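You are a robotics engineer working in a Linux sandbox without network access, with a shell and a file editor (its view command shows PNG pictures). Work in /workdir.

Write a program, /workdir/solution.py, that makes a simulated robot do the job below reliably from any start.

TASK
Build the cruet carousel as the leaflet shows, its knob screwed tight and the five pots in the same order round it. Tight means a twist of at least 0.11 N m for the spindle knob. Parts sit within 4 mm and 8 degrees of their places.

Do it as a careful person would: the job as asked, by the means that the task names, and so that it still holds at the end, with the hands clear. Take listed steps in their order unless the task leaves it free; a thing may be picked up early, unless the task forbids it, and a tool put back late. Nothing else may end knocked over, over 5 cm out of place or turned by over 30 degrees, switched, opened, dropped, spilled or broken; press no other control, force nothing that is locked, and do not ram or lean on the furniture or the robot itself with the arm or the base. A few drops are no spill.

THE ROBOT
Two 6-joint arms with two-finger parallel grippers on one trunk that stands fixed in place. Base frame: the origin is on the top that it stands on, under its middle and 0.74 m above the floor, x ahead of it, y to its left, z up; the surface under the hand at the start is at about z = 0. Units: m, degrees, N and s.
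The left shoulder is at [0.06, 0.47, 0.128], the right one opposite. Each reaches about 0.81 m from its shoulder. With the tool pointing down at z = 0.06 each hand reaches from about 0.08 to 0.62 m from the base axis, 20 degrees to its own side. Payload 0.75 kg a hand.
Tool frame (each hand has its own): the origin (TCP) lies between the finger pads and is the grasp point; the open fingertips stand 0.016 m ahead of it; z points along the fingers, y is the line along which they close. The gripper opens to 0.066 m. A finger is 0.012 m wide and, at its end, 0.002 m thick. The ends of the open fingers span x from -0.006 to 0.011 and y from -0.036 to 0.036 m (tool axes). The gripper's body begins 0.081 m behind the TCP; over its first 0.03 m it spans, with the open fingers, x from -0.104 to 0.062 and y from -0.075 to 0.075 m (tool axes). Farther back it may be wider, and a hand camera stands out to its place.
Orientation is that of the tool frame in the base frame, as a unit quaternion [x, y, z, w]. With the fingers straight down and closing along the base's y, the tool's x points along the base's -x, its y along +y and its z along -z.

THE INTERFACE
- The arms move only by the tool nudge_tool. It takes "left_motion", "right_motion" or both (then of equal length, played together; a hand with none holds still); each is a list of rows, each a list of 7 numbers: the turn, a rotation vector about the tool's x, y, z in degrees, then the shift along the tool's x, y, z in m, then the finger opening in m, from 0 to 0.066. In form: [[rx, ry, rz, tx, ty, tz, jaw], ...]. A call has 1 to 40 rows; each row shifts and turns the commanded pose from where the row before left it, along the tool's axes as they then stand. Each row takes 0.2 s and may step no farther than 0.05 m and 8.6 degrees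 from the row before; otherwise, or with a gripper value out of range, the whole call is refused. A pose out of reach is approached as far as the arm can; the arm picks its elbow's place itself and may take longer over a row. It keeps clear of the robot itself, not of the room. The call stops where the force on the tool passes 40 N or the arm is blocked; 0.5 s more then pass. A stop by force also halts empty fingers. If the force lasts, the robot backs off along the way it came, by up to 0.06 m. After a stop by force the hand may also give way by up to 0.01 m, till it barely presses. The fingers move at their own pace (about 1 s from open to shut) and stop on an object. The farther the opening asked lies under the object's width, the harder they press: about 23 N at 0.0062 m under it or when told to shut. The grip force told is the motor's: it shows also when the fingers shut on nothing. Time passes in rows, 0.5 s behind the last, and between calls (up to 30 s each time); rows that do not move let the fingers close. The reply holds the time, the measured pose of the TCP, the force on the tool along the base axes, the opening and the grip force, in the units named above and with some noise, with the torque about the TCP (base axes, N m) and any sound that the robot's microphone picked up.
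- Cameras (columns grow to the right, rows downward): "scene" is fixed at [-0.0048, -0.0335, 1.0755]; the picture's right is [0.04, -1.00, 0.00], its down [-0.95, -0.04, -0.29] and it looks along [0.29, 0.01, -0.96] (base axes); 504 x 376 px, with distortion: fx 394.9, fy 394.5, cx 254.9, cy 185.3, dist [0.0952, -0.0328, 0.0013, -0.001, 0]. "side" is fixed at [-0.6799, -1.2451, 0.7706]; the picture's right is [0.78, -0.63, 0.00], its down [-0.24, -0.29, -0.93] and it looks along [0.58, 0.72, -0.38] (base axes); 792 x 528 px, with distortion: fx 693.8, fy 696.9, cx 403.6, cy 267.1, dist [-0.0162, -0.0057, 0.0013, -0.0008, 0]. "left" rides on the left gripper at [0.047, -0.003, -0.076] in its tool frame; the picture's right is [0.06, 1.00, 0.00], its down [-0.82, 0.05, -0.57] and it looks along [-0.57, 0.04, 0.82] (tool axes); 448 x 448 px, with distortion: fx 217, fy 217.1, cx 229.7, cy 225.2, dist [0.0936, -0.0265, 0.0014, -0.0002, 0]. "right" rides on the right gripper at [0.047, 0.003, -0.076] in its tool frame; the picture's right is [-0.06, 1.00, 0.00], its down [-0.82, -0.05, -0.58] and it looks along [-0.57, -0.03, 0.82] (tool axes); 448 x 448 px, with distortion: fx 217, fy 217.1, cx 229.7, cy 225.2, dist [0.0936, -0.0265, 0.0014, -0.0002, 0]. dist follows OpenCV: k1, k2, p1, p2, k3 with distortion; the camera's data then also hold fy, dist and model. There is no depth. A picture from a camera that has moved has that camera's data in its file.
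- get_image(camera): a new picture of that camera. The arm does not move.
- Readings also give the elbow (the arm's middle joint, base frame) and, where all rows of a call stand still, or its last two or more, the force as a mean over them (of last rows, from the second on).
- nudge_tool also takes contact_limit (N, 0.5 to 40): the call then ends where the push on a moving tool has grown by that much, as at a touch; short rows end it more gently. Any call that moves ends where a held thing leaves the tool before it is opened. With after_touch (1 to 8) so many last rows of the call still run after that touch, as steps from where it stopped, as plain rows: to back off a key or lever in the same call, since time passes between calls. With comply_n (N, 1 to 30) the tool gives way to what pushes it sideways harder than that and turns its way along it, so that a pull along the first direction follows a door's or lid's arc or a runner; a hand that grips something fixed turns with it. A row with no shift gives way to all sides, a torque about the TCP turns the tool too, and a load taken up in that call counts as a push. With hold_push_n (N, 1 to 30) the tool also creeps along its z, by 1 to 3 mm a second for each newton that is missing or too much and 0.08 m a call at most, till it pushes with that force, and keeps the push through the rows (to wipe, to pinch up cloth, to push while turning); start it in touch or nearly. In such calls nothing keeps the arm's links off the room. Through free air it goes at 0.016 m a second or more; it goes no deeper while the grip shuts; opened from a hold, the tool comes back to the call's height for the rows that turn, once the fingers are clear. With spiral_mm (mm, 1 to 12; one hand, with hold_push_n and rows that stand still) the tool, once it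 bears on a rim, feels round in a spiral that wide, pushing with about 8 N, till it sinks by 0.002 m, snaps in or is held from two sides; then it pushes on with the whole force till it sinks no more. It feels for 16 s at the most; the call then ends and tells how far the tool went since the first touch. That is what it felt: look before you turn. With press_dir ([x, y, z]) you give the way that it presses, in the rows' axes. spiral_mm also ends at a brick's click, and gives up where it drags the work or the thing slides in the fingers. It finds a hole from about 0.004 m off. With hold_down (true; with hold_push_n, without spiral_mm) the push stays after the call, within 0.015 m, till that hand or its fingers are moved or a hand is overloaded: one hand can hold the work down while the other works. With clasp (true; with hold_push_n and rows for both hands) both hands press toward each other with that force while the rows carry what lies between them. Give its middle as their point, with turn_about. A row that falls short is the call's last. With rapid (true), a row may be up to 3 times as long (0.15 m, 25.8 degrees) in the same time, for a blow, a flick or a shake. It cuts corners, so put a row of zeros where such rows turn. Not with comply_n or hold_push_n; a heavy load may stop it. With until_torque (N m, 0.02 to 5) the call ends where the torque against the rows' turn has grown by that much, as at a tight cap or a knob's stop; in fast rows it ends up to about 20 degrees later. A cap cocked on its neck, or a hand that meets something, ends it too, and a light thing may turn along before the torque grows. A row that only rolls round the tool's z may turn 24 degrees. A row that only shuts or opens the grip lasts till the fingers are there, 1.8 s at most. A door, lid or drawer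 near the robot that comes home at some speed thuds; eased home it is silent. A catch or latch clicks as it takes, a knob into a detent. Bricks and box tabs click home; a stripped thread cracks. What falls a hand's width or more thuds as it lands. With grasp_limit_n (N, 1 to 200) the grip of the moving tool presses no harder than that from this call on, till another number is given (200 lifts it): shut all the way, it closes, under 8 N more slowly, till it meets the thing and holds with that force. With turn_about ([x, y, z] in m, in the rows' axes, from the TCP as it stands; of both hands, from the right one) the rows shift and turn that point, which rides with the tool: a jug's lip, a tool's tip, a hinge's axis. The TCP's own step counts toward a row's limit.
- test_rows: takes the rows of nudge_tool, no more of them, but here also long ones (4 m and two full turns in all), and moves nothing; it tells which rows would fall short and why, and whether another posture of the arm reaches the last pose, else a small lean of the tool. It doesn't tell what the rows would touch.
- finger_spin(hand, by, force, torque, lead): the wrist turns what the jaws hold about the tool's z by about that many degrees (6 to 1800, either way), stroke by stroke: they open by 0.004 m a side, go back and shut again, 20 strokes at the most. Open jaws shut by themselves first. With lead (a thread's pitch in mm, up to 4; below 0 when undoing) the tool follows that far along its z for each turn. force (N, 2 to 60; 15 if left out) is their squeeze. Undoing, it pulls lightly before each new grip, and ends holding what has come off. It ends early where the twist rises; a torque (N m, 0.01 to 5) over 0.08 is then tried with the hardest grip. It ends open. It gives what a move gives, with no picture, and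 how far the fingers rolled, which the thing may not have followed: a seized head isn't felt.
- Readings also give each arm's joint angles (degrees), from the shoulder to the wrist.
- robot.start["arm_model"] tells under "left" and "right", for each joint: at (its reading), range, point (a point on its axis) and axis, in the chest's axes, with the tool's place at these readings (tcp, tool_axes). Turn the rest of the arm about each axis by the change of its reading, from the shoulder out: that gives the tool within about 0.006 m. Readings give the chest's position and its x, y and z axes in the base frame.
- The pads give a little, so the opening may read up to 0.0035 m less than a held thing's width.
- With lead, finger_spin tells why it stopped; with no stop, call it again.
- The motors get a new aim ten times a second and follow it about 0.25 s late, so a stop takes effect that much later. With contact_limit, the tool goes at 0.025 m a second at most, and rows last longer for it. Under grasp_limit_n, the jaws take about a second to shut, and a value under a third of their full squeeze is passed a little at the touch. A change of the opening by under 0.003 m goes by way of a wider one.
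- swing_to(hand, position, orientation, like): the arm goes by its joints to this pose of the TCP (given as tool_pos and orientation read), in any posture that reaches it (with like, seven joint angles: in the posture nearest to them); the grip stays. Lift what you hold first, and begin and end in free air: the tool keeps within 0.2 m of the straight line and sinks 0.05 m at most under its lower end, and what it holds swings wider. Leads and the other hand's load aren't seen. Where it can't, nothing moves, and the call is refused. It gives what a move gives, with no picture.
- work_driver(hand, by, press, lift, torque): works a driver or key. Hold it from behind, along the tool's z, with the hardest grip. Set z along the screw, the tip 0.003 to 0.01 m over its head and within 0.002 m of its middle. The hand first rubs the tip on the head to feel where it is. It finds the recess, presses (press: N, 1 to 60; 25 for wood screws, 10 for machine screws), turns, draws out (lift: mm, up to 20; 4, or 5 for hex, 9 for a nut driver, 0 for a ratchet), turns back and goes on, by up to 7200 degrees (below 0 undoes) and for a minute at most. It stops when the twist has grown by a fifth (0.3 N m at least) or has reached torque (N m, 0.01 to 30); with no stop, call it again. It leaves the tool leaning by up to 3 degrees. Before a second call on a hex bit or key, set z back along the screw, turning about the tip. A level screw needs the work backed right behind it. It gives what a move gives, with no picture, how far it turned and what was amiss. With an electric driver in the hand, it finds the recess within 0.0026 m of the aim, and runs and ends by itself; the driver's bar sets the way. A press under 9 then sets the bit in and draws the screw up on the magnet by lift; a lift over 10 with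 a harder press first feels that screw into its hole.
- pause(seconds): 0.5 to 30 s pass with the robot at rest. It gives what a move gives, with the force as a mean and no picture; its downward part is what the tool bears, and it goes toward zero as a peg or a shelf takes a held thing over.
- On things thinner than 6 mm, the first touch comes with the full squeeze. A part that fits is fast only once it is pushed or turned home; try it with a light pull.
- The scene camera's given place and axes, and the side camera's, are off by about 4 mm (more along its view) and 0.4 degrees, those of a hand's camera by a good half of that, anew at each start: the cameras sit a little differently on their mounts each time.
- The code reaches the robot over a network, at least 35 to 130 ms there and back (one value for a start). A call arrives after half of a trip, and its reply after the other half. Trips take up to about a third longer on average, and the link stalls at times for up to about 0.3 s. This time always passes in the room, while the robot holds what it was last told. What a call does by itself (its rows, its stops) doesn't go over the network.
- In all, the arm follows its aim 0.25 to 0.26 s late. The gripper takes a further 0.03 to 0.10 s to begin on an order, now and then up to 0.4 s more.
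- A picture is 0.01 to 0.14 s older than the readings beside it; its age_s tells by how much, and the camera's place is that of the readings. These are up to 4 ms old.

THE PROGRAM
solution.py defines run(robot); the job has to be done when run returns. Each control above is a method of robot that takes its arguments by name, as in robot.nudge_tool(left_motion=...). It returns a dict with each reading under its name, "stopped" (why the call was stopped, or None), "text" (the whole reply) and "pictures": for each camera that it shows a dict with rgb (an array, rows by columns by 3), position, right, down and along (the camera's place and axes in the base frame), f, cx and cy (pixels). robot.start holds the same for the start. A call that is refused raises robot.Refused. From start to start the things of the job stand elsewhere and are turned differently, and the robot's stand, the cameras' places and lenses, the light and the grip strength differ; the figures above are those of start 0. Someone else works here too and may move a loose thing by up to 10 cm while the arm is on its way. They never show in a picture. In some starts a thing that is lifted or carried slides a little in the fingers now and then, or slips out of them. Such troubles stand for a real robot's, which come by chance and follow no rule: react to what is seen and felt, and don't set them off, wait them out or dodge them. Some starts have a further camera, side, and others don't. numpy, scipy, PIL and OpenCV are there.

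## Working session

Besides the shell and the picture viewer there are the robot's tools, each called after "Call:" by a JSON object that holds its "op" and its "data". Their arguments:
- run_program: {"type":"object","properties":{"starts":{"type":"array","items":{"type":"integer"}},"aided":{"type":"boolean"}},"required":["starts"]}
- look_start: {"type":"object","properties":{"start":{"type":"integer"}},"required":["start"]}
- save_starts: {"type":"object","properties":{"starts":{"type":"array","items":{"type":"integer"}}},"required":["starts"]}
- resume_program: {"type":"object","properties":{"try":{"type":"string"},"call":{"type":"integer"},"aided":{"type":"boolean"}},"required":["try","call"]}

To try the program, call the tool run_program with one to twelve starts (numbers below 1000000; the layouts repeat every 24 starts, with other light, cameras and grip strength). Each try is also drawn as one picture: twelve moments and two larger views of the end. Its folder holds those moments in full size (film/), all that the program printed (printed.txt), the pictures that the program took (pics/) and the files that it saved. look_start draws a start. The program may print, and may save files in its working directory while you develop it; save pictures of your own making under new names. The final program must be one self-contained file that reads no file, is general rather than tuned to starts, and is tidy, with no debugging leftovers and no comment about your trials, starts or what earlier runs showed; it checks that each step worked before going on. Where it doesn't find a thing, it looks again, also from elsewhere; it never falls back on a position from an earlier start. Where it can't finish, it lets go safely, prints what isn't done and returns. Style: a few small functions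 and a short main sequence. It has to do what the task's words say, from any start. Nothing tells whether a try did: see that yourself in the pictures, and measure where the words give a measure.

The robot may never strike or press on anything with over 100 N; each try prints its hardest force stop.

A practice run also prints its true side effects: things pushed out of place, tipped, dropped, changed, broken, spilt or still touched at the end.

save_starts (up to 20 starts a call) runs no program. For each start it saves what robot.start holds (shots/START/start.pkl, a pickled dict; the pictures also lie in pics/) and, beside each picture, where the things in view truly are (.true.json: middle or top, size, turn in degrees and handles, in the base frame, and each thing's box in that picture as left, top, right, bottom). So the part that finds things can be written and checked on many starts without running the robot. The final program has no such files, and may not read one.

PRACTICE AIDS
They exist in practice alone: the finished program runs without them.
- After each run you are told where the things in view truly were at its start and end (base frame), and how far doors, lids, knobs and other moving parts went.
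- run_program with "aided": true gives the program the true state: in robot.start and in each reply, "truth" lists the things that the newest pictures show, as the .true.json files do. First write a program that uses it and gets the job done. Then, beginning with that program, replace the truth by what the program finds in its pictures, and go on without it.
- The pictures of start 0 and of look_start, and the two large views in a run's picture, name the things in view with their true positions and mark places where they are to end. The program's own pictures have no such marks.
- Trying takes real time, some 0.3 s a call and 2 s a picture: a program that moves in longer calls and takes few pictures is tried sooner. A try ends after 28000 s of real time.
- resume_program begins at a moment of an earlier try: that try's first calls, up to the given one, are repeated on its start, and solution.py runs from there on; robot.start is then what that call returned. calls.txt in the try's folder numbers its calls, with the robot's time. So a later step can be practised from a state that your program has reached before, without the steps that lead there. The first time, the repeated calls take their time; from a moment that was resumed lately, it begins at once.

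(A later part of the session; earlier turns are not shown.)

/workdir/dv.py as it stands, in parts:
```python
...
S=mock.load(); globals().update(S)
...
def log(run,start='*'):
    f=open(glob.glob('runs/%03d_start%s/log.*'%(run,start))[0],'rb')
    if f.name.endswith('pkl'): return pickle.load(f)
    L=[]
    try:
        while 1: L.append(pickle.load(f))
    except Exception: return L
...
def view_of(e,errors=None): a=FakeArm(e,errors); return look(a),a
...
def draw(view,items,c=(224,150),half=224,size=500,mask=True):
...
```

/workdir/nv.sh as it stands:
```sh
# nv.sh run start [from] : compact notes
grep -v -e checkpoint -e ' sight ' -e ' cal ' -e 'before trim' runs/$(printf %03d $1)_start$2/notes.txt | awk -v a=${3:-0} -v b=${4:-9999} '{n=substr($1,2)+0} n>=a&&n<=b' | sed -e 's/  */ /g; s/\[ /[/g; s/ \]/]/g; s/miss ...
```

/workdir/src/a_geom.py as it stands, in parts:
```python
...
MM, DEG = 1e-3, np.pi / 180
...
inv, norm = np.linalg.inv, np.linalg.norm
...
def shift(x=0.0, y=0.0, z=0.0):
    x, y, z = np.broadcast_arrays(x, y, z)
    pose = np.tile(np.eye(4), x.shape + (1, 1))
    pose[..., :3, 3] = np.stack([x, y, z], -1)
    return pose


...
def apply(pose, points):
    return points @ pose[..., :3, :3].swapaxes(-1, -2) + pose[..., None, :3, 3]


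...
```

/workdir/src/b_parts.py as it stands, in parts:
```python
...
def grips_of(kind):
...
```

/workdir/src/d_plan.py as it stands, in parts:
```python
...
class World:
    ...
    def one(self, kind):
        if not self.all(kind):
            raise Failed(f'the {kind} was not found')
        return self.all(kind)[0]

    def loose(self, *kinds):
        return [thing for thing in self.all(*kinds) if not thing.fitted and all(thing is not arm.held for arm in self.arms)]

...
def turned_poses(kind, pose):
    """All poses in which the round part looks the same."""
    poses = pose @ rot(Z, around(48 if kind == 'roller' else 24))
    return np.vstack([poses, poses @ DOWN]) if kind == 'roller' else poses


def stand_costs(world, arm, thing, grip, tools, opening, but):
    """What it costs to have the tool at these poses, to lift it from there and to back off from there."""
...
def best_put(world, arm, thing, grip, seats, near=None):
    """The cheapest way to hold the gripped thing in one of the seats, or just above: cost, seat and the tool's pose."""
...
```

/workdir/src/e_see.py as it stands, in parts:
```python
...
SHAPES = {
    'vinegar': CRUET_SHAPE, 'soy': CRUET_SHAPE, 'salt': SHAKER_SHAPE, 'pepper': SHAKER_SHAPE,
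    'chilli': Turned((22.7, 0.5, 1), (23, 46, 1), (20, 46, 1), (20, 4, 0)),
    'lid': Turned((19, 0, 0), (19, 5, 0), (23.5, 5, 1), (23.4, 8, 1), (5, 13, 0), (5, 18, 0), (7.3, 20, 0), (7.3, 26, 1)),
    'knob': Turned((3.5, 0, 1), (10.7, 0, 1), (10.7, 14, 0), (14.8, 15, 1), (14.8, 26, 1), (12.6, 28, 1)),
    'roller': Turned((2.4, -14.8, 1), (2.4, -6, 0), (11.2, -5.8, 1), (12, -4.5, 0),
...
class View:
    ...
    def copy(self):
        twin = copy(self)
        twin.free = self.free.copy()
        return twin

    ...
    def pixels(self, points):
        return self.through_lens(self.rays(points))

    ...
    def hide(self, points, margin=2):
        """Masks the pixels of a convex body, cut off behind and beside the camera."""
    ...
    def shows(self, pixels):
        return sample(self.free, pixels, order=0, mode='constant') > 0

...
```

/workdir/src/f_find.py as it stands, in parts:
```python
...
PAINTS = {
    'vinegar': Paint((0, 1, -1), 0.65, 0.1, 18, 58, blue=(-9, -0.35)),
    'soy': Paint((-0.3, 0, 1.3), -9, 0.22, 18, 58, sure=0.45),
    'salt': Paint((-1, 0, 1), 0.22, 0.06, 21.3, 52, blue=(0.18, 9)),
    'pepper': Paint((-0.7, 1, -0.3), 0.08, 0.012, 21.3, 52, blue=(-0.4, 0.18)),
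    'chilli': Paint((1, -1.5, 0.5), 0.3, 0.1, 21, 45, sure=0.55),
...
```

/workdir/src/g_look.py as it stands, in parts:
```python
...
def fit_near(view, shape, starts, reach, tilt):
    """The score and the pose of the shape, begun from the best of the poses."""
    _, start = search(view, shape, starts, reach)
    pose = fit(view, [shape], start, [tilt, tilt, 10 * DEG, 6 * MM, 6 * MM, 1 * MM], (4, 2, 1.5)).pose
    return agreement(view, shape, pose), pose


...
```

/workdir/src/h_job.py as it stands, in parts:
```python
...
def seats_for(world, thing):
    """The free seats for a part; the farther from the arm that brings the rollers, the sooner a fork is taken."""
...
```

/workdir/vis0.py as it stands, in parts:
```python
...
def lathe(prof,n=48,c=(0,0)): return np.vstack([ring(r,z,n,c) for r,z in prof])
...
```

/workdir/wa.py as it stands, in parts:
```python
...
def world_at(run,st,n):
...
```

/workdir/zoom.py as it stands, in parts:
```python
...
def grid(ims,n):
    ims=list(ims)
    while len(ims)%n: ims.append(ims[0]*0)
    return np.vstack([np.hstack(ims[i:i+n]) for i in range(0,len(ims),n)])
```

Call:
{"op": "run_program", "data": {"starts": [145,147,152,153,154,155,156,158,159,163,166,167]}}

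```text
start 145: the program ran to its end; ended at 758 s after 397 calls; force stops 0; side effects: none; picture: runs/031_start145/film.png
truly, at the start (base frame, m): cruet stand base middle [0.304, -0.045, 0.051], turned -94.0 degrees; roller middle [0.31, 0.267, 0.017], turned -105.0 degrees; roller middle [0.444, 0.041, 0.012], turned 160.0 degrees; roller middle [0.378, 0.36, 0.017], turned 100.0 degrees; roller middle [0.154, 0.073, 0.012], turned 102.0 degrees; roller middle [0.246, 0.169, 0.017], turned -123.0 degrees; roller middle [0.099, 0.16, 0.012], turned -133.0 degrees; cruet platter middle [0.352, -0.359, 0.028], turned -88.0 degrees; soy cruet middle [0.347, 0.199, 0.048], turned -174.0 degrees; vinegar cruet middle [0.599, 0.262, 0.043], turned 69.0 degrees; salt shaker middle [0.526, 0.205, 0.032], turned -93.0 degrees; pepper shaker middle [0.232, 0.465, 0.032], turned -96.0 degrees; chilli pot middle [0.369, 0.291, 0.028], turned -16.0 degrees; chilli pot lid middle [0.185, -0.355, 0.019], turned 116.0 degrees; spindle knob middle [0.104, 0.01, 0.014], turned -49.0 degrees; platter tray middle [0.312, -0.361, 0.006], turned -88.0 degrees
truly, at the end (base frame, m): cruet stand base middle [0.304, -0.049, 0.051], turned -95.0 degrees; roller middle [0.245, -0.007, 0.032], turned 144.0 degrees; roller middle [0.371, -0.018, 0.032], turned 24.0 degrees; roller middle [0.311, 0.024, 0.032], turned -96.0 degrees; roller middle [0.364, -0.092, 0.032], turned -35.0 degrees; roller middle [0.297, -0.122, 0.032], turned -95.0 degrees; cruet platter middle [0.304, -0.049, 0.067], turned -50.0 degrees; soy cruet middle [0.285, -0.121, 0.093], turned 159.0 degrees; vinegar cruet middle [0.367, -0.087, 0.093], turned 54.0 degrees; salt shaker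 middle [0.231, -0.054, 0.082], turned 150.0 degrees; pepper shaker middle [0.277, 0.02, 0.082], turned -12.0 degrees; chilli pot middle [0.36, -0.001, 0.073], turned 73.0 degrees; chilli pot lid middle [0.359, -0.001, 0.103], turned 11.0 degrees; spindle knob middle [0.304, -0.049, 0.105], turned 23.0 degrees; platter tray middle [0.312, -0.361, 0.006], turned -88.0 degrees
The carousel is built.

start 147: the program ran to its end; ended at 746 s after 395 calls; force stops 0; side effects: none; picture: runs/031_start147/film.png
truly, at the start (base frame, m): cruet stand base middle [0.365, 0.047, 0.051], turned -92.0 degrees; roller middle [0.079, 0.346, 0.012], turned 157.0 degrees; roller middle [0.324, 0.234, 0.017], turned 122.0 degrees; roller middle [0.169, 0.026, 0.012], turned 150.0 degrees; roller middle [0.25, 0.303, 0.017], turned 156.0 degrees; roller middle [0.111, 0.028, 0.012], turned -174.0 degrees; roller middle [0.162, 0.278, 0.012], turned 165.0 degrees; cruet platter middle [0.411, -0.225, 0.028], turned -90.0 degrees; soy cruet middle [0.415, 0.538, 0.043], turned 123.0 degrees; vinegar cruet middle [0.571, 0.334, 0.043], turned -132.0 degrees; salt shaker middle [0.473, 0.255, 0.037], turned 85.0 degrees; pepper shaker middle [0.358, 0.44, 0.037], turned -100.0 degrees; chilli pot middle [0.476, 0.356, 0.028], turned -50.0 degrees; chilli pot lid middle [0.177, -0.122, 0.014], turned -86.0 degrees; spindle knob middle [0.113, -0.102, 0.014], turned 32.0 degrees; roller tray middle [0.371, 0.345, 0.013], turned -90.0 degrees
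truly, at the end (base frame, m): cruet stand base middle [0.358, 0.042, 0.051], turned -98.0 degrees; roller middle [0.299, 0.087, 0.032], turned -37.0 degrees; roller middle [0.29, 0.014, 0.032], turned 23.0 degrees; roller middle [0.349, -0.03, 0.032], turned -98.0 degrees; roller middle [0.367, 0.115, 0.032], turned -98.0 degrees; roller middle [0.426, 0.071, 0.032], turned -158.0 degrees; roller middle [0.417, -0.003, 0.032], turned -38.0 degrees; cruet platter middle [0.358, 0.043, 0.067], turned -59.0 degrees; soy cruet middle [0.33, -0.025, 0.093], turned 24.0 degrees; vinegar cruet middle [0.414, -0.006, 0.093], turned -175.0 degrees; salt shaker middle [0.284, 0.049, 0.082], turned -84.0 degrees; pepper shaker middle [0.342, 0.115, 0.082], turned -10.0 degrees; chilli pot middle [0.422, 0.081, 0.073], turned 11.0 degrees; chilli pot lid middle [0.422, 0.08, 0.103], turned 0.0 degrees; spindle knob middle [0.358, 0.042, 0.105], turned 59.0 degrees; roller tray middle [0.37, 0.345, 0.013], turned -90.0 degrees
The carousel is built.

start 152: the program ran to its end; ended at 842 s after 468 calls; force stops 0; side effects: none; picture: runs/031_start152/film.png
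truly, at the start (base frame, m): cruet stand base middle [0.198, 0.007, 0.051], turned 82.0 degrees; roller middle [0.303, 0.23, 0.017], turned -78.0 degrees; roller middle [0.092, 0.156, 0.012], turned -94.0 degrees; roller middle [0.43, -0.059, 0.012], turned -10.0 degrees; roller middle [0.077, 0.213, 0.012], turned -125.0 degrees; roller middle [0.254, 0.477, 0.012], turned 41.0 degrees; roller middle [0.191, 0.273, 0.017], turned -169.0 degrees; cruet platter middle [0.361, -0.275, 0.028], turned -90.0 degrees; soy cruet middle [0.25, 0.408, 0.048], turned 78.0 degrees; vinegar cruet middle [0.392, 0.086, 0.043], turned 132.0 degrees; salt shaker middle [0.364, 0.371, 0.037], turned 38.0 degrees; pepper shaker middle [0.541, 0.308, 0.032], turned -30.0 degrees; chilli pot middle [0.369, 0.202, 0.028], turned -104.0 degrees; chilli pot lid middle [0.081, -0.325, 0.014], turned 82.0 degrees; spindle knob middle [0.184, -0.273, 0.019], turned 6.0 degrees; cruet carousel leaflet middle [0.601, 0.006, 0.133], turned -88.0 degrees
truly, at the end (base frame, m): cruet stand base middle [0.198, 0.007, 0.051], turned 81.0 degrees; roller middle [0.129, -0.019, 0.032], turned 21.0 degrees; roller middle [0.186, -0.066, 0.032], turned -99.0 degrees; roller middle [0.255, -0.039, 0.032], turned -38.0 degrees; roller middle [0.267, 0.034, 0.032], turned 22.0 degrees; roller middle [0.209, 0.081, 0.032], turned 82.0 degrees; roller middle [0.14, 0.054, 0.032], turned -38.0 degrees; cruet platter middle [0.198, 0.007, 0.067], turned 16.0 degrees; soy cruet middle [0.173, -0.063, 0.093], turned -32.0 degrees; vinegar cruet middle [0.256, -0.038, 0.093], turned 122.0 degrees; salt shaker middle [0.123, 0.009, 0.082], turned -146.0 degrees; pepper shaker middle [0.177, 0.079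, 0.082], turned 63.0 degrees; chilli pot middle [0.259, 0.049, 0.073], turned -9.0 degrees; chilli pot lid middle [0.259, 0.05, 0.103], turned -52.0 degrees; spindle knob middle [0.198, 0.007, 0.105], turned 81.0 degrees
The carousel is built.

start 153: the program ran to its end; ended at 763 s after 409 calls; force stops 0; side effects: none; picture: runs/031_start153/film.png
truly, at the start (base frame, m): cruet stand base middle [0.238, 0.033, 0.051], turned 92.0 degrees; roller middle [0.534, 0.384, 0.012], turned -103.0 degrees; roller middle [0.377, 0.312, 0.017], turned -103.0 degrees; roller middle [0.269, 0.49, 0.012], turned 6.0 degrees; roller middle [0.226, 0.351, 0.017], turned -63.0 degrees; roller middle [0.028, 0.181, 0.012], turned 140.0 degrees; roller middle [0.366, 0.189, 0.017], turned -48.0 degrees; cruet platter middle [0.361, -0.275, 0.028], turned -90.0 degrees; soy cruet middle [0.325, 0.381, 0.048], turned 137.0 degrees; vinegar cruet middle [0.38, 0.489, 0.043], turned -16.0 degrees; salt shaker middle [0.431, 0.389, 0.037], turned 4.0 degrees; pepper shaker middle [0.583, 0.279, 0.032], turned -39.0 degrees; chilli pot middle [0.391, -0.031, 0.023], turned -56.0 degrees; chilli pot lid middle [0.046, -0.185, 0.014], turned 5.0 degrees; spindle knob middle [0.263, -0.113, 0.014], turned 30.0 degrees; platter tray middle [0.321, -0.275, 0.006], turned -90.0 degrees
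truly, at the end (base frame, m): cruet stand base middle [0.238, 0.033, 0.051], turned 92.0 degrees; roller middle [0.175, -0.007, 0.032], turned -147.0 degrees; roller middle [0.173, 0.067, 0.032], turned 152.0 degrees; roller middle [0.235, 0.107, 0.032], turned 93.0 degrees; roller middle [0.3, 0.072, 0.032], turned -148.0 degrees; cruet platter middle [0.238, 0.033, 0.067], turned -31.0 degrees; soy cruet middle [0.246, -0.038, 0.093], turned 67.0 degrees; vinegar cruet middle [0.31, 0.017, 0.093], turned -45.0 degrees; salt shaker middle [0.169, 0.004, 0.082], turned -153.0 degrees; pepper shaker middle [0.188, 0.089, 0.082], turned 45.0 degrees; chilli pot middle [0.275, 0.097, 0.073], turned 94.0 degrees; chilli pot lid middle [0.274, 0.096, 0.103], turned 66.0 degrees; spindle knob middle [0.238, 0.033, 0.105], turned 14.0 degrees
The carousel is built.

start 154: the program ran to its end; ended at 801 s after 405 calls; force stops 0; side effects: none; picture: runs/031_start154/film.png
truly, at the start (base frame, m): cruet stand base middle [0.308, 0.01, 0.051], turned -90.0 degrees; roller middle [0.172, 0.259, 0.017], turned 135.0 degrees; roller middle [0.373, 0.485, 0.012], turned -46.0 degrees; roller middle [0.16, 0.015, 0.012], turned 90.0 degrees; roller middle [0.467, 0.421, 0.017], turned 115.0 degrees; roller middle [0.446, 0.095, 0.012], turned -44.0 degrees; roller middle [0.432, 0.315, 0.017], turned 48.0 degrees; cruet platter middle [0.333, -0.31, 0.028], turned -88.0 degrees; soy cruet middle [0.639, 0.255, 0.043], turned -162.0 degrees; vinegar cruet middle [0.345, 0.314, 0.048], turned -85.0 degrees; salt shaker middle [0.353, 0.192, 0.037], turned -29.0 degrees; pepper shaker middle [0.103, 0.171, 0.032], turned 179.0 degrees; chilli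 pot middle [0.085, 0.338, 0.023], turned -134.0 degrees; chilli pot lid middle [0.184, -0.281, 0.019], turned 91.0 degrees; spindle knob middle [0.119, -0.123, 0.014], turned -42.0 degrees; roller tray middle [0.321, 0.295, 0.013], turned -90.0 degrees
truly, at the end (base frame, m): cruet stand base middle [0.308, 0.009, 0.051], turned -90.0 degrees; roller middle [0.309, -0.065, 0.032], turned 90.0 degrees; roller middle [0.308, 0.083, 0.032], turned -90.0 degrees; roller middle [0.372, -0.027, 0.032], turned -30.0 degrees; roller middle [0.244, 0.046, 0.032], turned 151.0 degrees; roller middle [0.245, -0.028, 0.032], turned -150.0 degrees; roller middle [0.372, 0.047, 0.032], turned 30.0 degrees; cruet platter middle [0.308, 0.01, 0.067], turned -48.0 degrees; soy cruet middle [0.291, -0.062, 0.093], turned 152.0 degrees; vinegar cruet middle [0.371, -0.028, 0.093], turned -109.0 degrees; salt shaker middle [0.234, 0.003, 0.082], turned 180.0 degrees; pepper shaker middle [0.278, 0.078, 0.082], turned -20.0 degrees; chilli pot middle [0.363, 0.059, 0.073], turned -30.0 degrees; chilli pot lid middle [0.363, 0.059, 0.103], turned 153.0 degrees; spindle knob middle [0.308, 0.009, 0.105], turned -57.0 degrees; platter tray middle [0.293, -0.311, 0.006], turned -88.0 degrees
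The carousel is built.

start 155: the program ran to its end; ended at 815 s after 445 calls; force stops 0; side effects: none; picture: runs/031_start155/film.png
truly, at the start (base frame, m): cruet stand base middle [0.329, 0.019, 0.051], turned -9.0 degrees; roller middle [0.203, 0.416, 0.017], turned -118.0 degrees; roller middle [0.541, 0.355, 0.012], turned -66.0 degrees; roller middle [0.432, 0.323, 0.017], turned -170.0 degrees; roller middle [0.533, 0.275, 0.012], turned 61.0 degrees; roller middle [0.079, 0.327, 0.012], turned 118.0 degrees; roller middle [0.113, 0.278, 0.012], turned 175.0 degrees; cruet platter middle [0.361, -0.275, 0.028], turned -90.0 degrees; soy cruet middle [0.458, 0.46, 0.043], turned 143.0 degrees; vinegar cruet middle [0.263, 0.339, 0.048], turned -16.0 degrees; salt shaker middle [0.426, 0.374, 0.037], turned 2.0 degrees; pepper shaker middle [0.35, 0.384, 0.037], turned 52.0 degrees; chilli pot middle [0.339, 0.213, 0.028], turned -142.0 degrees; chilli pot lid middle [0.134, -0.286, 0.016], turned 123.0 degrees; spindle knob middle [0.104, -0.041, 0.014], turned 145.0 degrees; roller tray middle [0.321, 0.295, 0.013], turned -90.0 degrees
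truly, at the end (base frame, m): cruet stand base middle [0.328, 0.022, 0.051], turned -7.0 degrees; roller middle [0.299, 0.09, 0.032], turned -68.0 degrees; roller middle [0.255, 0.031, 0.032], turned 173.0 degrees; roller middle [0.357, -0.045, 0.032], turned 112.0 degrees; roller middle [0.372, 0.081, 0.032], turned -127.0 degrees; roller middle [0.283, -0.037, 0.032], turned 54.0 degrees; cruet platter middle [0.328, 0.022, 0.067], turned -42.0 degrees; soy cruet middle [0.321, -0.051, 0.093], turned 79.0 degrees; vinegar cruet middle [0.396, -0.008, 0.093], turned 13.0 degrees; salt shaker middle [0.255, 0.007, 0.082], turned -159.0 degrees; pepper shaker middle [0.291, 0.086, 0.082], turned 141.0 degrees; chilli pot middle [0.377, 0.076, 0.073], turned -32.0 degrees; chilli pot lid middle [0.377, 0.076, 0.103], turned -167.0 degrees; spindle knob middle [0.328, 0.022, 0.105], turned 177.0 degrees
The carousel is built.

start 156: the program ran to its end; ended at 795 s after 396 calls; force stops 0; side effects: none; picture: runs/031_start156/film.png
truly, at the start (base frame, m): cruet stand base middle [0.354, 0.037, 0.051], turned -89.0 degrees; roller middle [0.574, 0.52, 0.012], turned 103.0 degrees; roller middle [0.344, 0.461, 0.017], turned -113.0 degrees; roller middle [0.364, 0.232, 0.017], turned -179.0 degrees; roller middle [0.41, 0.301, 0.017], turned -133.0 degrees; roller middle [0.081, 0.202, 0.012], turned 3.0 degrees; roller middle [0.461, 0.185, 0.012], turned 105.0 degrees; cruet platter middle [0.411, -0.225, 0.028], turned -90.0 degrees; soy cruet middle [0.644, 0.458, 0.043], turned -53.0 degrees; vinegar cruet middle [0.605, 0.379, 0.043], turned 111.0 degrees; salt shaker middle [0.487, 0.302, 0.037], turned -95.0 degrees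; pepper shaker middle [0.329, 0.382, 0.037], turned -34.0 degrees; chilli pot middle [0.153, 0.177, 0.023], turned -62.0 degrees; chilli pot lid middle [0.062, -0.226, 0.014], turned -101.0 degrees; spindle knob middle [0.138, -0.133, 0.014], turned 43.0 degrees; roller tray middle [0.371, 0.345, 0.013], turned -90.0 degrees
truly, at the end (base frame, m): cruet stand base middle [0.353, 0.038, 0.051], turned -89.0 degrees; roller middle [0.29, -0.001, 0.032], turned 31.0 degrees; roller middle [0.416, 0.076, 0.032], turned -149.0 degrees; roller middle [0.355, -0.035, 0.032], turned 91.0 degrees; roller middle [0.351, 0.111, 0.032], turned -89.0 degrees; roller middle [0.287, 0.073, 0.032], turned 151.0 degrees; cruet platter middle [0.353, 0.038, 0.067], turned -52.0 degrees; soy cruet middle [0.332, -0.033, 0.093], turned -138.0 degrees; vinegar cruet middle [0.416, -0.002, 0.093], turned 39.0 degrees; salt shaker middle [0.279, 0.036, 0.082], turned 85.0 degrees; pepper shaker middle [0.327, 0.108, 0.082], turned 107.0 degrees; chilli pot middle [0.41, 0.083, 0.073], turned 68.0 degrees; chilli pot lid middle [0.41, 0.083, 0.103], turned -84.0 degrees; spindle knob middle [0.353, 0.038, 0.105], turned 89.0 degrees; roller tray middle [0.37, 0.345, 0.013], turned -90.0 degrees
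The carousel is built.

start 158: the program ran to its end; ended at 853 s after 453 calls; force stops 0; side effects: none; picture: runs/031_start158/film.png
truly, at the start (base frame, m): cruet stand base middle [0.308, 0.01, 0.051], turned -90.0 degrees; roller middle [0.296, 0.121, 0.012], turned -135.0 degrees; roller middle [0.109, 0.131, 0.012], turned -71.0 degrees; roller middle [0.271, 0.335, 0.017], turned 155.0 degrees; roller middle [0.51, 0.468, 0.012], turned -120.0 degrees; roller middle [0.337, 0.174, 0.017], turned -71.0 degrees; roller middle [0.121, 0.012, 0.012], turned 160.0 degrees; cruet platter middle [0.361, -0.275, 0.028], turned -90.0 degrees; soy cruet middle [0.207, 0.362, 0.048], turned 17.0 degrees; vinegar cruet middle [0.556, 0.336, 0.043], turned -84.0 degrees; salt shaker middle [0.121, 0.208, 0.032], turned 31.0 degrees; pepper shaker middle [0.383, 0.384, 0.037], turned -174.0 degrees; chilli pot middle [0.226, 0.276, 0.028], turned -26.0 degrees; chilli pot lid middle [0.102, -0.296, 0.014], turned -38.0 degrees; spindle knob middle [0.091, -0.188, 0.014], turned 118.0 degrees; platter tray middle [0.321, -0.275, 0.006], turned -90.0 degrees
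truly, at the end (base frame, m): cruet stand base middle [0.304, 0.014, 0.051], turned -92.0 degrees; roller middle [0.242, 0.053, 0.032], turned 148.0 degrees; roller middle [0.306, 0.088, 0.032], turned -92.0 degrees; roller middle [0.301, -0.06, 0.032], turned -92.0 degrees; roller middle [0.366, -0.025, 0.032], turned 148.0 degrees; cruet platter middle [0.304, 0.014, 0.067], turned -54.0 degrees; soy cruet middle [0.283, -0.057, 0.093], turned 13.0 degrees; vinegar cruet middle [0.363, -0.03, 0.093], turned -115.0 degrees; salt shaker middle [0.23, 0.013, 0.082], turned -76.0 degrees; pepper shaker middle [0.28, 0.085, 0.082], turned -89.0 degrees; chilli pot middle [0.363, 0.057, 0.073], turned 100.0 degrees; chilli pot lid middle [0.363, 0.056, 0.103], turned -172.0 degrees; spindle knob middle [0.304, 0.014, 0.105], turned 88.0 degrees
The carousel is built.

start 159: the program ran to its end; ended at 702 s after 379 calls; force stops 0; side effects: none; picture: runs/031_start159/film.png
truly, at the start (base frame, m): cruet stand base middle [0.343, 0.029, 0.051], turned -87.0 degrees; roller middle [0.026, 0.207, 0.012], turned 116.0 degrees; roller middle [0.169, -0.053, 0.012], turned -176.0 degrees; roller middle [0.379, 0.395, 0.017], turned 10.0 degrees; roller middle [0.181, 0.344, 0.017], turned -140.0 degrees; roller middle [0.309, 0.476, 0.012], turned -8.0 degrees; roller middle [0.366, 0.222, 0.017], turned -41.0 degrees; cruet platter middle [0.351, -0.238, 0.028], turned -89.0 degrees; soy cruet middle [0.278, 0.459, 0.043], turned 95.0 degrees; vinegar cruet middle [0.266, 0.338, 0.048], turned 120.0 degrees; salt shaker middle [0.397, 0.507, 0.032], turned 35.0 degrees; pepper shaker middle [0.074, 0.338, 0.032], turned -178.0 degrees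; chilli pot middle [0.345, 0.322, 0.028], turned -82.0 degrees; chilli pot lid middle [0.147, 0.014, 0.014], turned 133.0 degrees; spindle knob middle [0.178, -0.216, 0.019], turned 167.0 degrees; roller tray middle [0.321, 0.295, 0.013], turned -90.0 degrees
truly, at the end (base frame, m): cruet stand base middle [0.342, 0.028, 0.051], turned -87.0 degrees; roller middle [0.404, 0.067, 0.032], turned -147.0 degrees; roller middle [0.345, -0.045, 0.032], turned 93.0 degrees; roller middle [0.339, 0.102, 0.032], turned 93.0 degrees; roller middle [0.407, -0.007, 0.032], turned 153.0 degrees; roller middle [0.276, 0.062, 0.032], turned -27.0 degrees; roller middle [0.28, -0.011, 0.032], turned -147.0 degrees; cruet platter middle [0.342, 0.028, 0.067], turned -80.0 degrees; soy cruet middle [0.374, -0.037, 0.093], turned 162.0 degrees; vinegar cruet middle [0.414, 0.04, 0.093], turned 169.0 degrees; salt shaker middle [0.291, -0.025, 0.082], turned -132.0 degrees; pepper shaker middle [0.276, 0.061, 0.082], turned 67.0 degrees; chilli pot middle [0.352, 0.1, 0.073], turned 24.0 degrees; chilli pot lid middle [0.351, 0.1, 0.103], turned -92.0 degrees; spindle knob middle [0.342, 0.028, 0.105], turned -160.0 degrees
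The carousel is built.

start 163: the program ran to its end; ended at 678 s after 372 calls; force stops 0; side effects: none; picture: runs/031_start163/film.png
truly, at the start (base frame, m): cruet stand base middle [0.353, 0.052, 0.051], turned -100.0 degrees; roller middle [0.029, 0.211, 0.012], turned -11.0 degrees; roller middle [0.203, 0.179, 0.012], turned -150.0 degrees; roller middle [0.414, 0.341, 0.017], turned 174.0 degrees; roller middle [0.336, 0.227, 0.017], turned -148.0 degrees; roller middle [0.184, -0.02, 0.012], turned -82.0 degrees; roller middle [0.077, 0.06, 0.012], turned -42.0 degrees; cruet platter middle [0.361, -0.225, 0.028], turned -90.0 degrees; soy cruet middle [0.436, 0.429, 0.048], turned -90.0 degrees; vinegar cruet middle [0.55, 0.3, 0.043], turned 31.0 degrees; salt shaker middle [0.482, 0.552, 0.032], turned -142.0 degrees; pepper shaker middle [0.335, 0.429, 0.037], turned -46.0 degrees; chilli pot middle [0.247, 0.376, 0.028], turned 132.0 degrees; chilli pot lid middle [0.056, -0.234, 0.014], turned 163.0 degrees; spindle knob middle [0.19, -0.325, 0.019], turned 120.0 degrees; roller tray middle [0.321, 0.345, 0.013], turned -90.0 degrees
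truly, at the end (base frame, m): cruet stand base middle [0.344, 0.053, 0.051], turned -106.0 degrees; roller middle [0.273, 0.035, 0.032], turned -166.0 degrees; roller middle [0.416, 0.071, 0.032], turned -166.0 degrees; roller middle [0.293, 0.106, 0.032], turned 134.0 degrees; roller middle [0.364, 0.124, 0.032], turned -105.0 degrees; roller middle [0.395, 0.0, 0.032], turned 134.0 degrees; roller middle [0.323, -0.018, 0.032], turned -106.0 degrees; cruet platter middle [0.344, 0.053, 0.067], turned -91.0 degrees; soy cruet middle [0.365, -0.018, 0.093], turned -132.0 degrees; vinegar cruet middle [0.418, 0.053, 0.093], turned 138.0 degrees; salt shaker middle [0.283, 0.011, 0.082], turned 45.0 degrees; pepper shaker middle [0.286, 0.098, 0.082], turned 130.0 degrees; chilli pot middle [0.369, 0.122, 0.073], turned -154.0 degrees; chilli pot lid middle [0.368, 0.122, 0.103], turned 31.0 degrees; spindle knob middle [0.344, 0.053, 0.105], turned 14.0 degrees; roller tray middle [0.321, 0.345, 0.013], turned -90.0 degrees
The carousel is built.

start 166: the program ran to its end; ended at 817 s after 400 calls; force stops 0; side effects: none; picture: runs/031_start166/film.png
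truly, at the start (base frame, m): cruet stand base middle [0.305, -0.061, 0.051], turned -90.0 degrees; roller middle [0.22, 0.052, 0.012], turned 166.0 degrees; roller middle [0.467, 0.054, 0.012], turned 36.0 degrees; roller middle [0.079, -0.044, 0.012], turned -65.0 degrees; roller middle [0.303, 0.469, 0.012], turned -87.0 degrees; roller middle [0.236, 0.172, 0.017], turned -1.0 degrees; roller middle [0.409, 0.415, 0.012], turned -113.0 degrees; cruet platter middle [0.361, -0.325, 0.028], turned -90.0 degrees; soy cruet middle [0.337, 0.297, 0.048], turned -153.0 degrees; vinegar cruet middle [0.442, 0.206, 0.048], turned 67.0 degrees; salt shaker middle [0.517, 0.439, 0.032], turned -133.0 degrees; pepper shaker middle [0.404, 0.353, 0.028], turned -118.0 degrees; chilli pot middle [0.558, 0.314, 0.023], turned -155.0 degrees; chilli pot lid middle [0.09, -0.298, 0.014], turned 25.0 degrees; spindle knob middle [0.188, -0.448, 0.019], turned -39.0 degrees; roller tray middle [0.321, 0.245, 0.013], turned -90.0 degrees
truly, at the end (base frame, m): cruet stand base middle [0.308, -0.062, 0.051], turned -91.0 degrees; roller middle [0.371, -0.1, 0.032], turned -31.0 degrees; roller middle [0.306, -0.137, 0.032], turned 89.0 degrees; roller middle [0.309, 0.011, 0.032], turned 89.0 degrees; roller middle [0.245, -0.024, 0.032], turned 149.0 degrees; roller middle [0.372, -0.026, 0.032], turned 29.0 degrees; cruet platter middle [0.307, -0.062, 0.067], turned -54.0 degrees; soy cruet middle [0.283, -0.131, 0.093], turned 117.0 degrees; vinegar cruet middle [0.368, -0.104, 0.093], turned 23.0 degrees; salt shaker middle [0.234, -0.062, 0.082], turned 34.0 degrees; pepper shaker middle [0.283, 0.008, 0.082], turned -3.0 degrees; chilli pot middle [0.367, -0.019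, 0.073], turned 62.0 degrees; chilli pot lid middle [0.367, -0.019, 0.103], turned -18.0 degrees; spindle knob middle [0.308, -0.062, 0.105], turned 15.0 degrees; platter tray middle [0.321, -0.325, 0.006], turned -90.0 degrees
The carousel is built.

start 167: the program ran to its end; ended at 873 s after 509 calls; force stops 0; side effects: none; picture: runs/031_start167/film.png
truly, at the start (base frame, m): cruet stand base middle [0.283, -0.005, 0.051], turned -176.0 degrees; roller middle [0.496, 0.414, 0.017], turned 156.0 degrees; roller middle [0.166, 0.275, 0.012], turned -22.0 degrees; roller middle [0.475, -0.015, 0.012], turned -124.0 degrees; roller middle [0.412, 0.419, 0.017], turned -176.0 degrees; roller middle [0.383, 0.49, 0.012], turned 127.0 degrees; roller middle [0.277, 0.197, 0.017], turned -18.0 degrees; cruet platter middle [0.411, -0.275, 0.028], turned -90.0 degrees; soy cruet middle [0.618, 0.259, 0.043], turned 89.0 degrees; vinegar cruet middle [0.297, 0.341, 0.048], turned 136.0 degrees; salt shaker middle [0.361, 0.189, 0.037], turned 101.0 degrees; pepper shaker middle [0.691, 0.36, 0.032], turned -99.0 degrees; chilli pot middle [0.396, 0.297, 0.028], turned 11.0 degrees; chilli pot lid middle [0.257, -0.238, 0.019], turned 22.0 degrees; spindle knob middle [0.158, -0.164, 0.014], turned 155.0 degrees; roller tray middle [0.371, 0.295, 0.013], turned -90.0 degrees
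truly, at the end (base frame, m): cruet stand base middle [0.284, -0.006, 0.051], turned -177.0 degrees; roller middle [0.209, -0.011, 0.032], turned -177.0 degrees; roller middle [0.251, -0.072, 0.032], turned -117.0 degrees; roller middle [0.325, -0.067, 0.032], turned -56.0 degrees; roller middle [0.317, 0.06, 0.032], turned -116.0 degrees; roller middle [0.358, -0.001, 0.032], turned 4.0 degrees; cruet platter middle [0.284, -0.006, 0.067], turned -44.0 degrees; soy cruet middle [0.273, -0.078, 0.093], turned 38.0 degrees; vinegar cruet middle [0.351, -0.038, 0.093], turned 95.0 degrees; salt shaker middle [0.211, -0.019, 0.082], turned -43.0 degrees; pepper shaker middle [0.25, 0.06, 0.082], turned 80.0 degrees; chilli pot middle [0.336, 0.048, 0.073], turned 87.0 degrees; chilli pot lid middle [0.255, -0.233, 0.019], turned -172.0 degrees; spindle knob middle [0.284, -0.006, 0.105], turned 141.0 degrees
Giving up: no grip on the lid is free. Not done: lid.
```

```bash
cd /workdir; for d in runs/031_*; do echo "== $d"; grep -e TROUBLE -e ' twist ' $d/notes.txt | cut -c1-150; done; sh nv.sh 31 167 455 520; ls -la runs/031_start167/log.seq
```

```text
== runs/031_start145
#124 TROUBLE the grip on the roller did not take
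#283 twist 0.05073 [0.08, 0.16, 0.17, 0.21, 0.2]
== runs/031_start147
#288 twist 0.04765 [0.1, 0.09, 0.12, 0.17, 0.19, 0.2]
== runs/031_start152
#214 TROUBLE the base is not where it was
#354 twist 0.02997 [0.06, 0.05, 0.09, 0.03, 0.05, 0.04, 0.06, 0.04, 0.06, 0.05, 0.04, 0.1, 0.05, 0.05, 0.01, 0.06, 0.01, 0.04, 0.06, 0.06, 0.07, 0.13,
== runs/031_start153
#248 twist 0.04994 [0.12, 0.15, 0.22, 0.16]
#334 TROUBLE the platter is not where it was
#368 TROUBLE the platter is not where it was
== runs/031_start154
#289 twist 0.04031 [0.16, 0.16, 0.17, 0.2]
== runs/031_start155
#102 TROUBLE the roller is not where it was
#312 twist 0.04014 [0.05, 0.1, 0.11, 0.11, 0.16, 0.19, 0.16, 0.18]
#435 TROUBLE the platter is not where it was
== runs/031_start156
#51 TROUBLE no grip on the roller is free
#149 TROUBLE the roller is not where it was
#285 twist 0.04484 [0.12, 0.14, 0.19, 0.16, 0.15, 0.17]
== runs/031_start158
#59 TROUBLE the roller is not where it was
#76 TROUBLE no grip on the roller is free
#81 TROUBLE the roller is not where it was
#334 twist 0.04036 [0.05, 0.09, 0.12, 0.14, 0.13, 0.21, 0.23]
== runs/031_start159
#148 TROUBLE the roller is not where it was
#254 twist 0.04048 [0.14, 0.15, 0.18, 0.19]
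#298 TROUBLE the left arm was stopped: out of reach
#307 TROUBLE the left arm was stopped: out of reach
== runs/031_start163
#258 twist 0.04052 [0.2, 0.22, 0.25, 0.2]
#344 TROUBLE the platter is not where it was
== runs/031_start166
#58 TROUBLE the right arm was stopped: out of reach
#63 TROUBLE the roller is not where it was
#260 twist 0.04562 [0.09, 0.14, 0.2, 0.21]
== runs/031_start167
#291 twist 0.03979 [0.07, 0.11, 0.11, 0.14, 0.13, 0.17, 0.15, 0.19]
#349 TROUBLE the pepper does not sit in its place
#423 TROUBLE the lid does not go down into its place
#458 TROUBLE the lid does not go down into its place
#494 TROUBLE the lid does not go down into its place
#506 TROUBLE no grip on the lid is free
#508 TROUBLE no grip on the lid is free
#456 hover error [-0.07 0.08 -0.12][0.02 -0.71 -0.59]
#457 put error [0.99 -0.43 -0.25][0.39 0.5 7.62]
#458 put again [1.11 -0.65 -0.09][0.49 0.97 7.52]
#458 TROUBLE the lid does not go down into its place
#461 held lid 0.6318 [-0.27 -0.53 0.06][-0.39 0.22 1.14]
#462 hover error [-0.18 0.19 -0.21][0.37 0.21 -2.09]
#463 put error [0.29 0.2 0.13][0.13 1.81 0.15]
#469 refit platter 0.8353 85 [0.94 1.39 -0.7][1.13 0.07 0.49]
#469 seated chilli 0.7931 [0.01 0.43 2.06][-1.51 0.75 -0.08] 0.4342
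#471 choice lid right 2.453 0.015 9.961 True
#473 pick change [-0.06 0.09 -1.85][1.12 0.48 0.22]
#475 pick error [-0.02 -0.07 -0.06][0.02 0.01 -1.22]
#476 width 0.0145
#478 held lid 0.6208 [0.05 -0.23 -0.01][-0.6 -0.23 -0.89]
#478 refit platter 1 111 [-0.31 -0.14 0.64][-1.08 -0.22 -0.09]
#478 chilli 0.4269 [0.27 -0.39 9.52][-5.2 -10.82 -0.23]
#479 hover error [0.16 -0.08 -0.14][-0.37 -0.43 0.68]
#480 put error [0.83 -0.53 0.25][0.64 0.79 7.99]
#481 put again [1.22 -0.74 0.25][0.89 1.3 7.9]
#483 held lid 0.6082 [-0.22 0.87 0.04][0.72 0. 0.26]
#483 refit platter 1 62 [-0.15 -0.03 -0.19][0.08 -0.36 0.07]
#483 chilli 0.4003 [0.25 0.05 48.05][-0.83 -0.22 -0.02]
#484 hover error [0.03 0.08 -0.11][-0.45 0.51 1.06]
#485 put error [0.78 -0.33 -0.1][-0.12 0.66 7.87]
#486 put again [1.15 -0.4 -0.17][0.4 0.83 7.81]
#488 held lid 0.6084 [-0.25 0.33 0.04][0. 0.37 0.32]
#488 refit platter 1 72 [-0.05 -0.29 0.38][-0.51 -0.21 -0.27]
#488 chilli 0.4148 [0.08 -0.18 46.2][1.99 1.92 -0.01]
#492 hover error [0.64 -0.26 -0.16][0.95 0.68 3.62]
#493 put error [0.84 -0.32 -0.01][1.04 1.62 7.04]
#494 put again [1.2 -0.51 0.01][0.95 1.59 7.03]
#494 TROUBLE the lid does not go down into its place
#497 held lid 0.6284 [-0.35 0.52 0.07][-1.06 -0.26 0.74]
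#501 hover error [0.31 0.49 -0.68][0.34 -0.72 -2.02]
#502 put error [0.27 -0.23 -0.28][1. 0.22 0.13]
#506 TROUBLE no grip on the lid is free
#508 TROUBLE no grip on the lid is free
-rw-r--r-- 1 agent agent 82327649 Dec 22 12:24 runs/031_start167/log.seq
```

```bash
cd /workdir; grep -h -e ' chilli 0' runs/03[01]_*/notes.txt | grep -v -e held -e seated | sed 's/  */ /g'; cat > t65.py <<'E'
from wa import *
import wa
ims=[]
for st,ns in ((167,(478,483,488)),):
    L=log(31,st); wa.log=lambda *a:L; d={e['n']:e for e in L}
    good=[p for k,p,f in d[471]['things'] if k=='chilli'][0]
    for n in ns:
        w=world_at(31,st,n); v,a=view_of(d[n]); arm=[x for x in w.arms if x.held][0]
        v.hide(apply(arm.tool,arm.load),5)
        after=[p for k,p,f in d[n+1]['things'] if k=='chilli'][0]
        ims.append(draw(v,[([SHAPES['chilli']],good,(255,255,0)),([SHAPES['chilli']],after,(0,255,255))],(224,160),120,500))
cv2.imwrite('v/c.png',grid(ims,3))
E
python t65.py
```

```text
#365 chilli 0.4959 [ 0.38 -0.01 -3.02][ 0.99 -0.39 -0.15]
#447 chilli 0.5749 [ 0.13 -0.53 -4.18][ 0.32 -0.09 -0.06]
#400 chilli 0.5315 [-0.8 -0.4 1.57][ 0.5 -1.54 0.38]
#345 chilli 0.5145 [ 0.2 -0.38 5.43][-0.1 -0.07 -0.05]
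#438 chilli 0.724 [ 0.06 -0.41 1.39][ 1.32 -0.57 0.22]
#377 chilli 0.6266 [-0.35 -0.44 4.42][ 0.66 -0.08 0.11]
#429 chilli 0.5523 [-0.14 -0.42 3.84][-0.6 0.44 0.21]
#348 chilli 0.478 [-0.28 -0.27 3.41][-1.06 1.04 -0.11]
#381 chilli 0.6002 [-0.16 -0.08 5.85][ 0.42 -0.76 -0.04]
#384 chilli 0.6048 [-0.54 0.05 6.14][ 0.82 -1.84 0.24]
#386 chilli 0.4763 [ 0.13 0.04 -2.61][1.67 2.26 0.3 ]
#386 chilli 0.5479 [ 0.14 -0.19 3.4 ][ 0.39 1.04 -0.01]
#456 chilli 0.8604 [ 0.06 -0.03 -8.55][-0.69 2.4 1.16]
#397 chilli 0.6153 [-0.18 0.08 -3.53][ 1.38 -1.51 0.05]
#390 chilli 0.7024 [ 0.01 0.57 -3.14][ 0.51 1.11 -0.13]
#417 chilli 0.5464 [ 0.65 0.33 -7.01][ 3.66 -0.49 0.59]
#425 chilli 0.637 [-0.15 0.58 47.74][-2.25 3.04 0.27]
#383 chilli 0.6888 [-0.38 0.09 1.72][ 0.75 0.13 -0.11]
#438 chilli 0.6571 [-0.19 0.75 2. ][-0.72 1.43 -0.07]
#366 chilli 0.833 [-0.23 -0.28 -0.69][ 1.67 -1.39 0.32]
#362 chilli 0.5072 [ 0.12 -0.11 -4.09][-0.47 0.04 -0.19]
#380 chilli 0.4787 [ 0.34 -0.23 7.83][-4.68 -3.2 -0.14]
#385 chilli 0.5286 [ 0.23 -0.31 38.9 ][2.25 2.45 0.02]
#410 chilli 0.4039 [ 0.25 -0.59 -7.55][-4.81 -9.24 -0.04]
#415 chilli 0.497 [-0.09 -0.38 39.84][ 1.57 1.42 -0.27]
#420 chilli 0.4703 [ 0.06 -0.24 39.07][-0.28 -0.13 -0.03]
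#443 chilli 0.3651 [ 0.17 -0.57 3.4 ][ -6.35 -10.27 -0.05]
#448 chilli 0.4155 [ 0.03 -0.3 30.96][ 0.57 1.17 -0.18]
#453 chilli 0.4367 [-0.03 -0.34 37.43][ 1.01 -0.34 -0.09]
#478 chilli 0.4269 [ 0.27 -0.39 9.52][ -5.2 -10.82 -0.23]
#483 chilli 0.4003 [ 0.25 0.05 48.05][-0.83 -0.22 -0.02]
#488 chilli 0.4148 [ 0.08 -0.18 46.2 ][ 1.99 1.92 -0.01]
```

View /workdir/v/c.png

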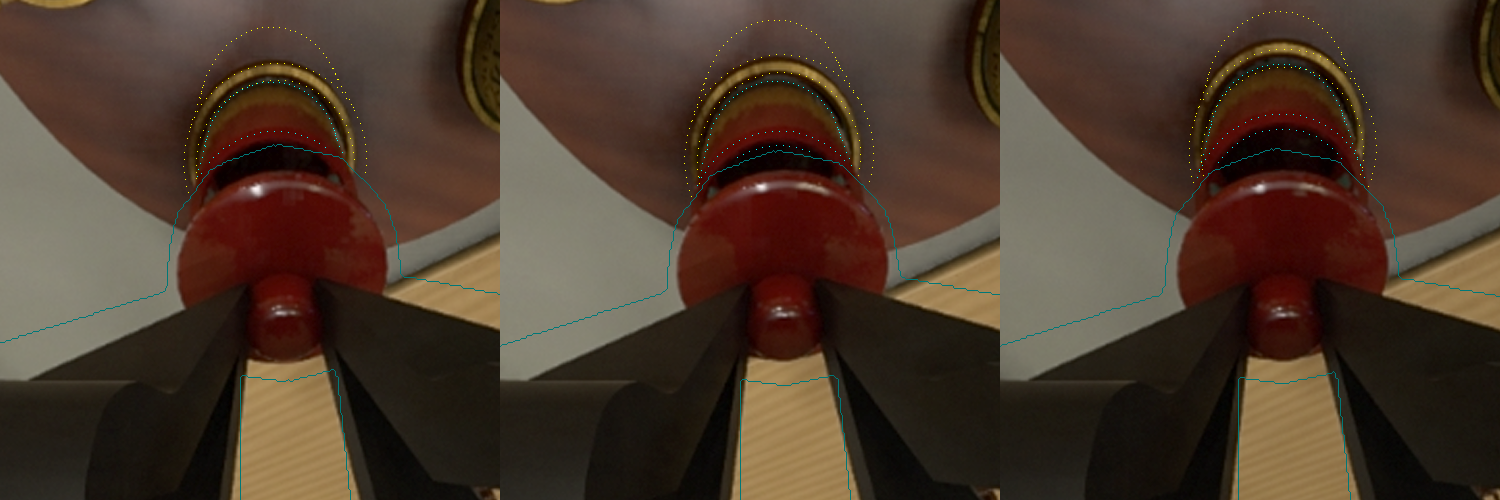

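```bash
cd /workdir; cat > t66.py <<'E'
from wa import *
import wa
exec(open('src/x_log.py').read(),S); S['note']=lambda *a:None
w=S['restored'](None,sorted(glob.glob('runs/031_start167/ckpt_50*_lid.pkl'))[-1])
lid=w.one('lid'); seats=seats_for(w,lid)
print(lid.pose[:3,3]/MM, np.arccos(lid.pose[2,2])/DEG, seats[0].pose[:3,3]/MM, w.one('chilli').seat.pose[:3,3]/MM, [(t.kind,t.middle/MM) for t in w.loose(*PAINTS)])
for arm in w.arms:
    for g in grips_of('lid')[:3]:
        c=stand_costs(w,arm,lid,g,turned_poses('lid',lid.pose)@g.pose,g.opening,[lid]); print(arm.side,c.min(),best_put(w,arm,lid,g,seats)[0])
for st in (145,147,152,153,154,155,156,158,159,163,166,167):
    L=log(31,st); wa.log=lambda *a:L; d={e['n']:e for e in L}
    ns=[int(l.split()[0][1:]) for l in open('runs/031_start%d/notes.txt'%st) if l.split()[1]=='chilli']
    for n in ns:
        if n-5 in ns or n-4 in ns: continue
        w=world_at(31,st,n); v,a=view_of(d[n]); arm=[x for x in w.arms if x.held][0]
        v.hide(apply(arm.tool,arm.load),5)
        before=w.one('platter').pose; after=[p for k,p,f in d[n+1]['things'] if k=='platter'][0]
        pose=after@inv(before)@w.one('chilli').pose
        shape=copy(SHAPES['chilli']); shape.rims=shape.rims[1:]
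        out=[]
        for reach in (0.012,0.005,0.003):
            s,p=fit_near(v,shape,pose[None],reach,0.7*DEG); out.append('%.2f %s'%(s,((p-pose)@shift(z=0.046))[:2,3]/MM))
        print(st,n,arm.side,*out,'shown %.2f'%v.shows(v.pixels(apply(pose,lathe((21.5,46))))).mean())
E
python t66.py
```

```text
[ 250.91 -238.47   30.8 ] 179.990219188399 [330.39  30.79  88.62] [335.84  39.68  49.7 ] [('lid', array([ 250.9 , -238.47,   24.8 ]))]
left inf -0.1437169482939592
left inf 0.17050892626658753
left inf 0.004453239184310731
right inf inf
right inf 0.11917800103490817
right inf 2.1007191248997503
145 386 right 0.48 [1.69 2.17] 0.48 [1.69 2.17] 0.48 [1.69 2.17] shown 0.47
147 386 left 0.59 [0.28 0.93] 0.59 [0.28 0.93] 0.59 [0.28 0.93] shown 0.68
152 456 right 0.84 [-0.76  2.42] 0.84 [-0.76  2.42] 0.84 [-0.76  2.42] shown 0.75
153 397 right 0.60 [ 1.39 -1.45] 0.60 [ 1.39 -1.45] 0.60 [ 1.39 -1.45] shown 0.60
154 390 right 0.70 [1.   1.17] 0.70 [1.   1.17] 0.70 [1.   1.17] shown 0.70
155 417 right 0.53 [ 3.87 -1.07] 0.53 [ 3.87 -1.07] 0.59 [ 3.4  -1.56] shown 0.65
155 425 right 0.64 [-1.89  3.38] 0.64 [-1.89  3.38] 0.64 [-2.15  2.95] shown 0.62
156 383 right 0.68 [0.83 0.42] 0.68 [0.83 0.42] 0.68 [0.83 0.42] shown 0.65
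158 438 right 0.69 [-0.23  1.4 ] 0.69 [-0.23  1.4 ] 0.69 [-0.23  1.4 ] shown 0.70
159 366 left 0.83 [ 1.45 -1.24] 0.83 [ 1.45 -1.24] 0.83 [ 1.45 -1.24] shown 0.78
163 362 right 0.53 [-0.54 -0.04] 0.53 [-0.54 -0.04] 0.53 [-0.54 -0.04] shown 0.45
166 380 right 0.47 [-4.69 -3.61] 0.48 [-0.12  0.31] 0.48 [-0.12  0.31] shown 0.47
167 410 right 0.42 [-7.18 -8.56] 0.35 [-0.32  1.04] 0.35 [-0.32  1.04] shown 0.35
167 443 right 0.40 [-5.44 -9.83] 0.31 [-2.82 -2.56] 0.28 [-0.85 -0.34] shown 0.23
167 478 right 0.45 [ -3.49 -10.59] 0.30 [ 0.94 -1.13] 0.30 [ 0.94 -1.13] shown 0.23
```

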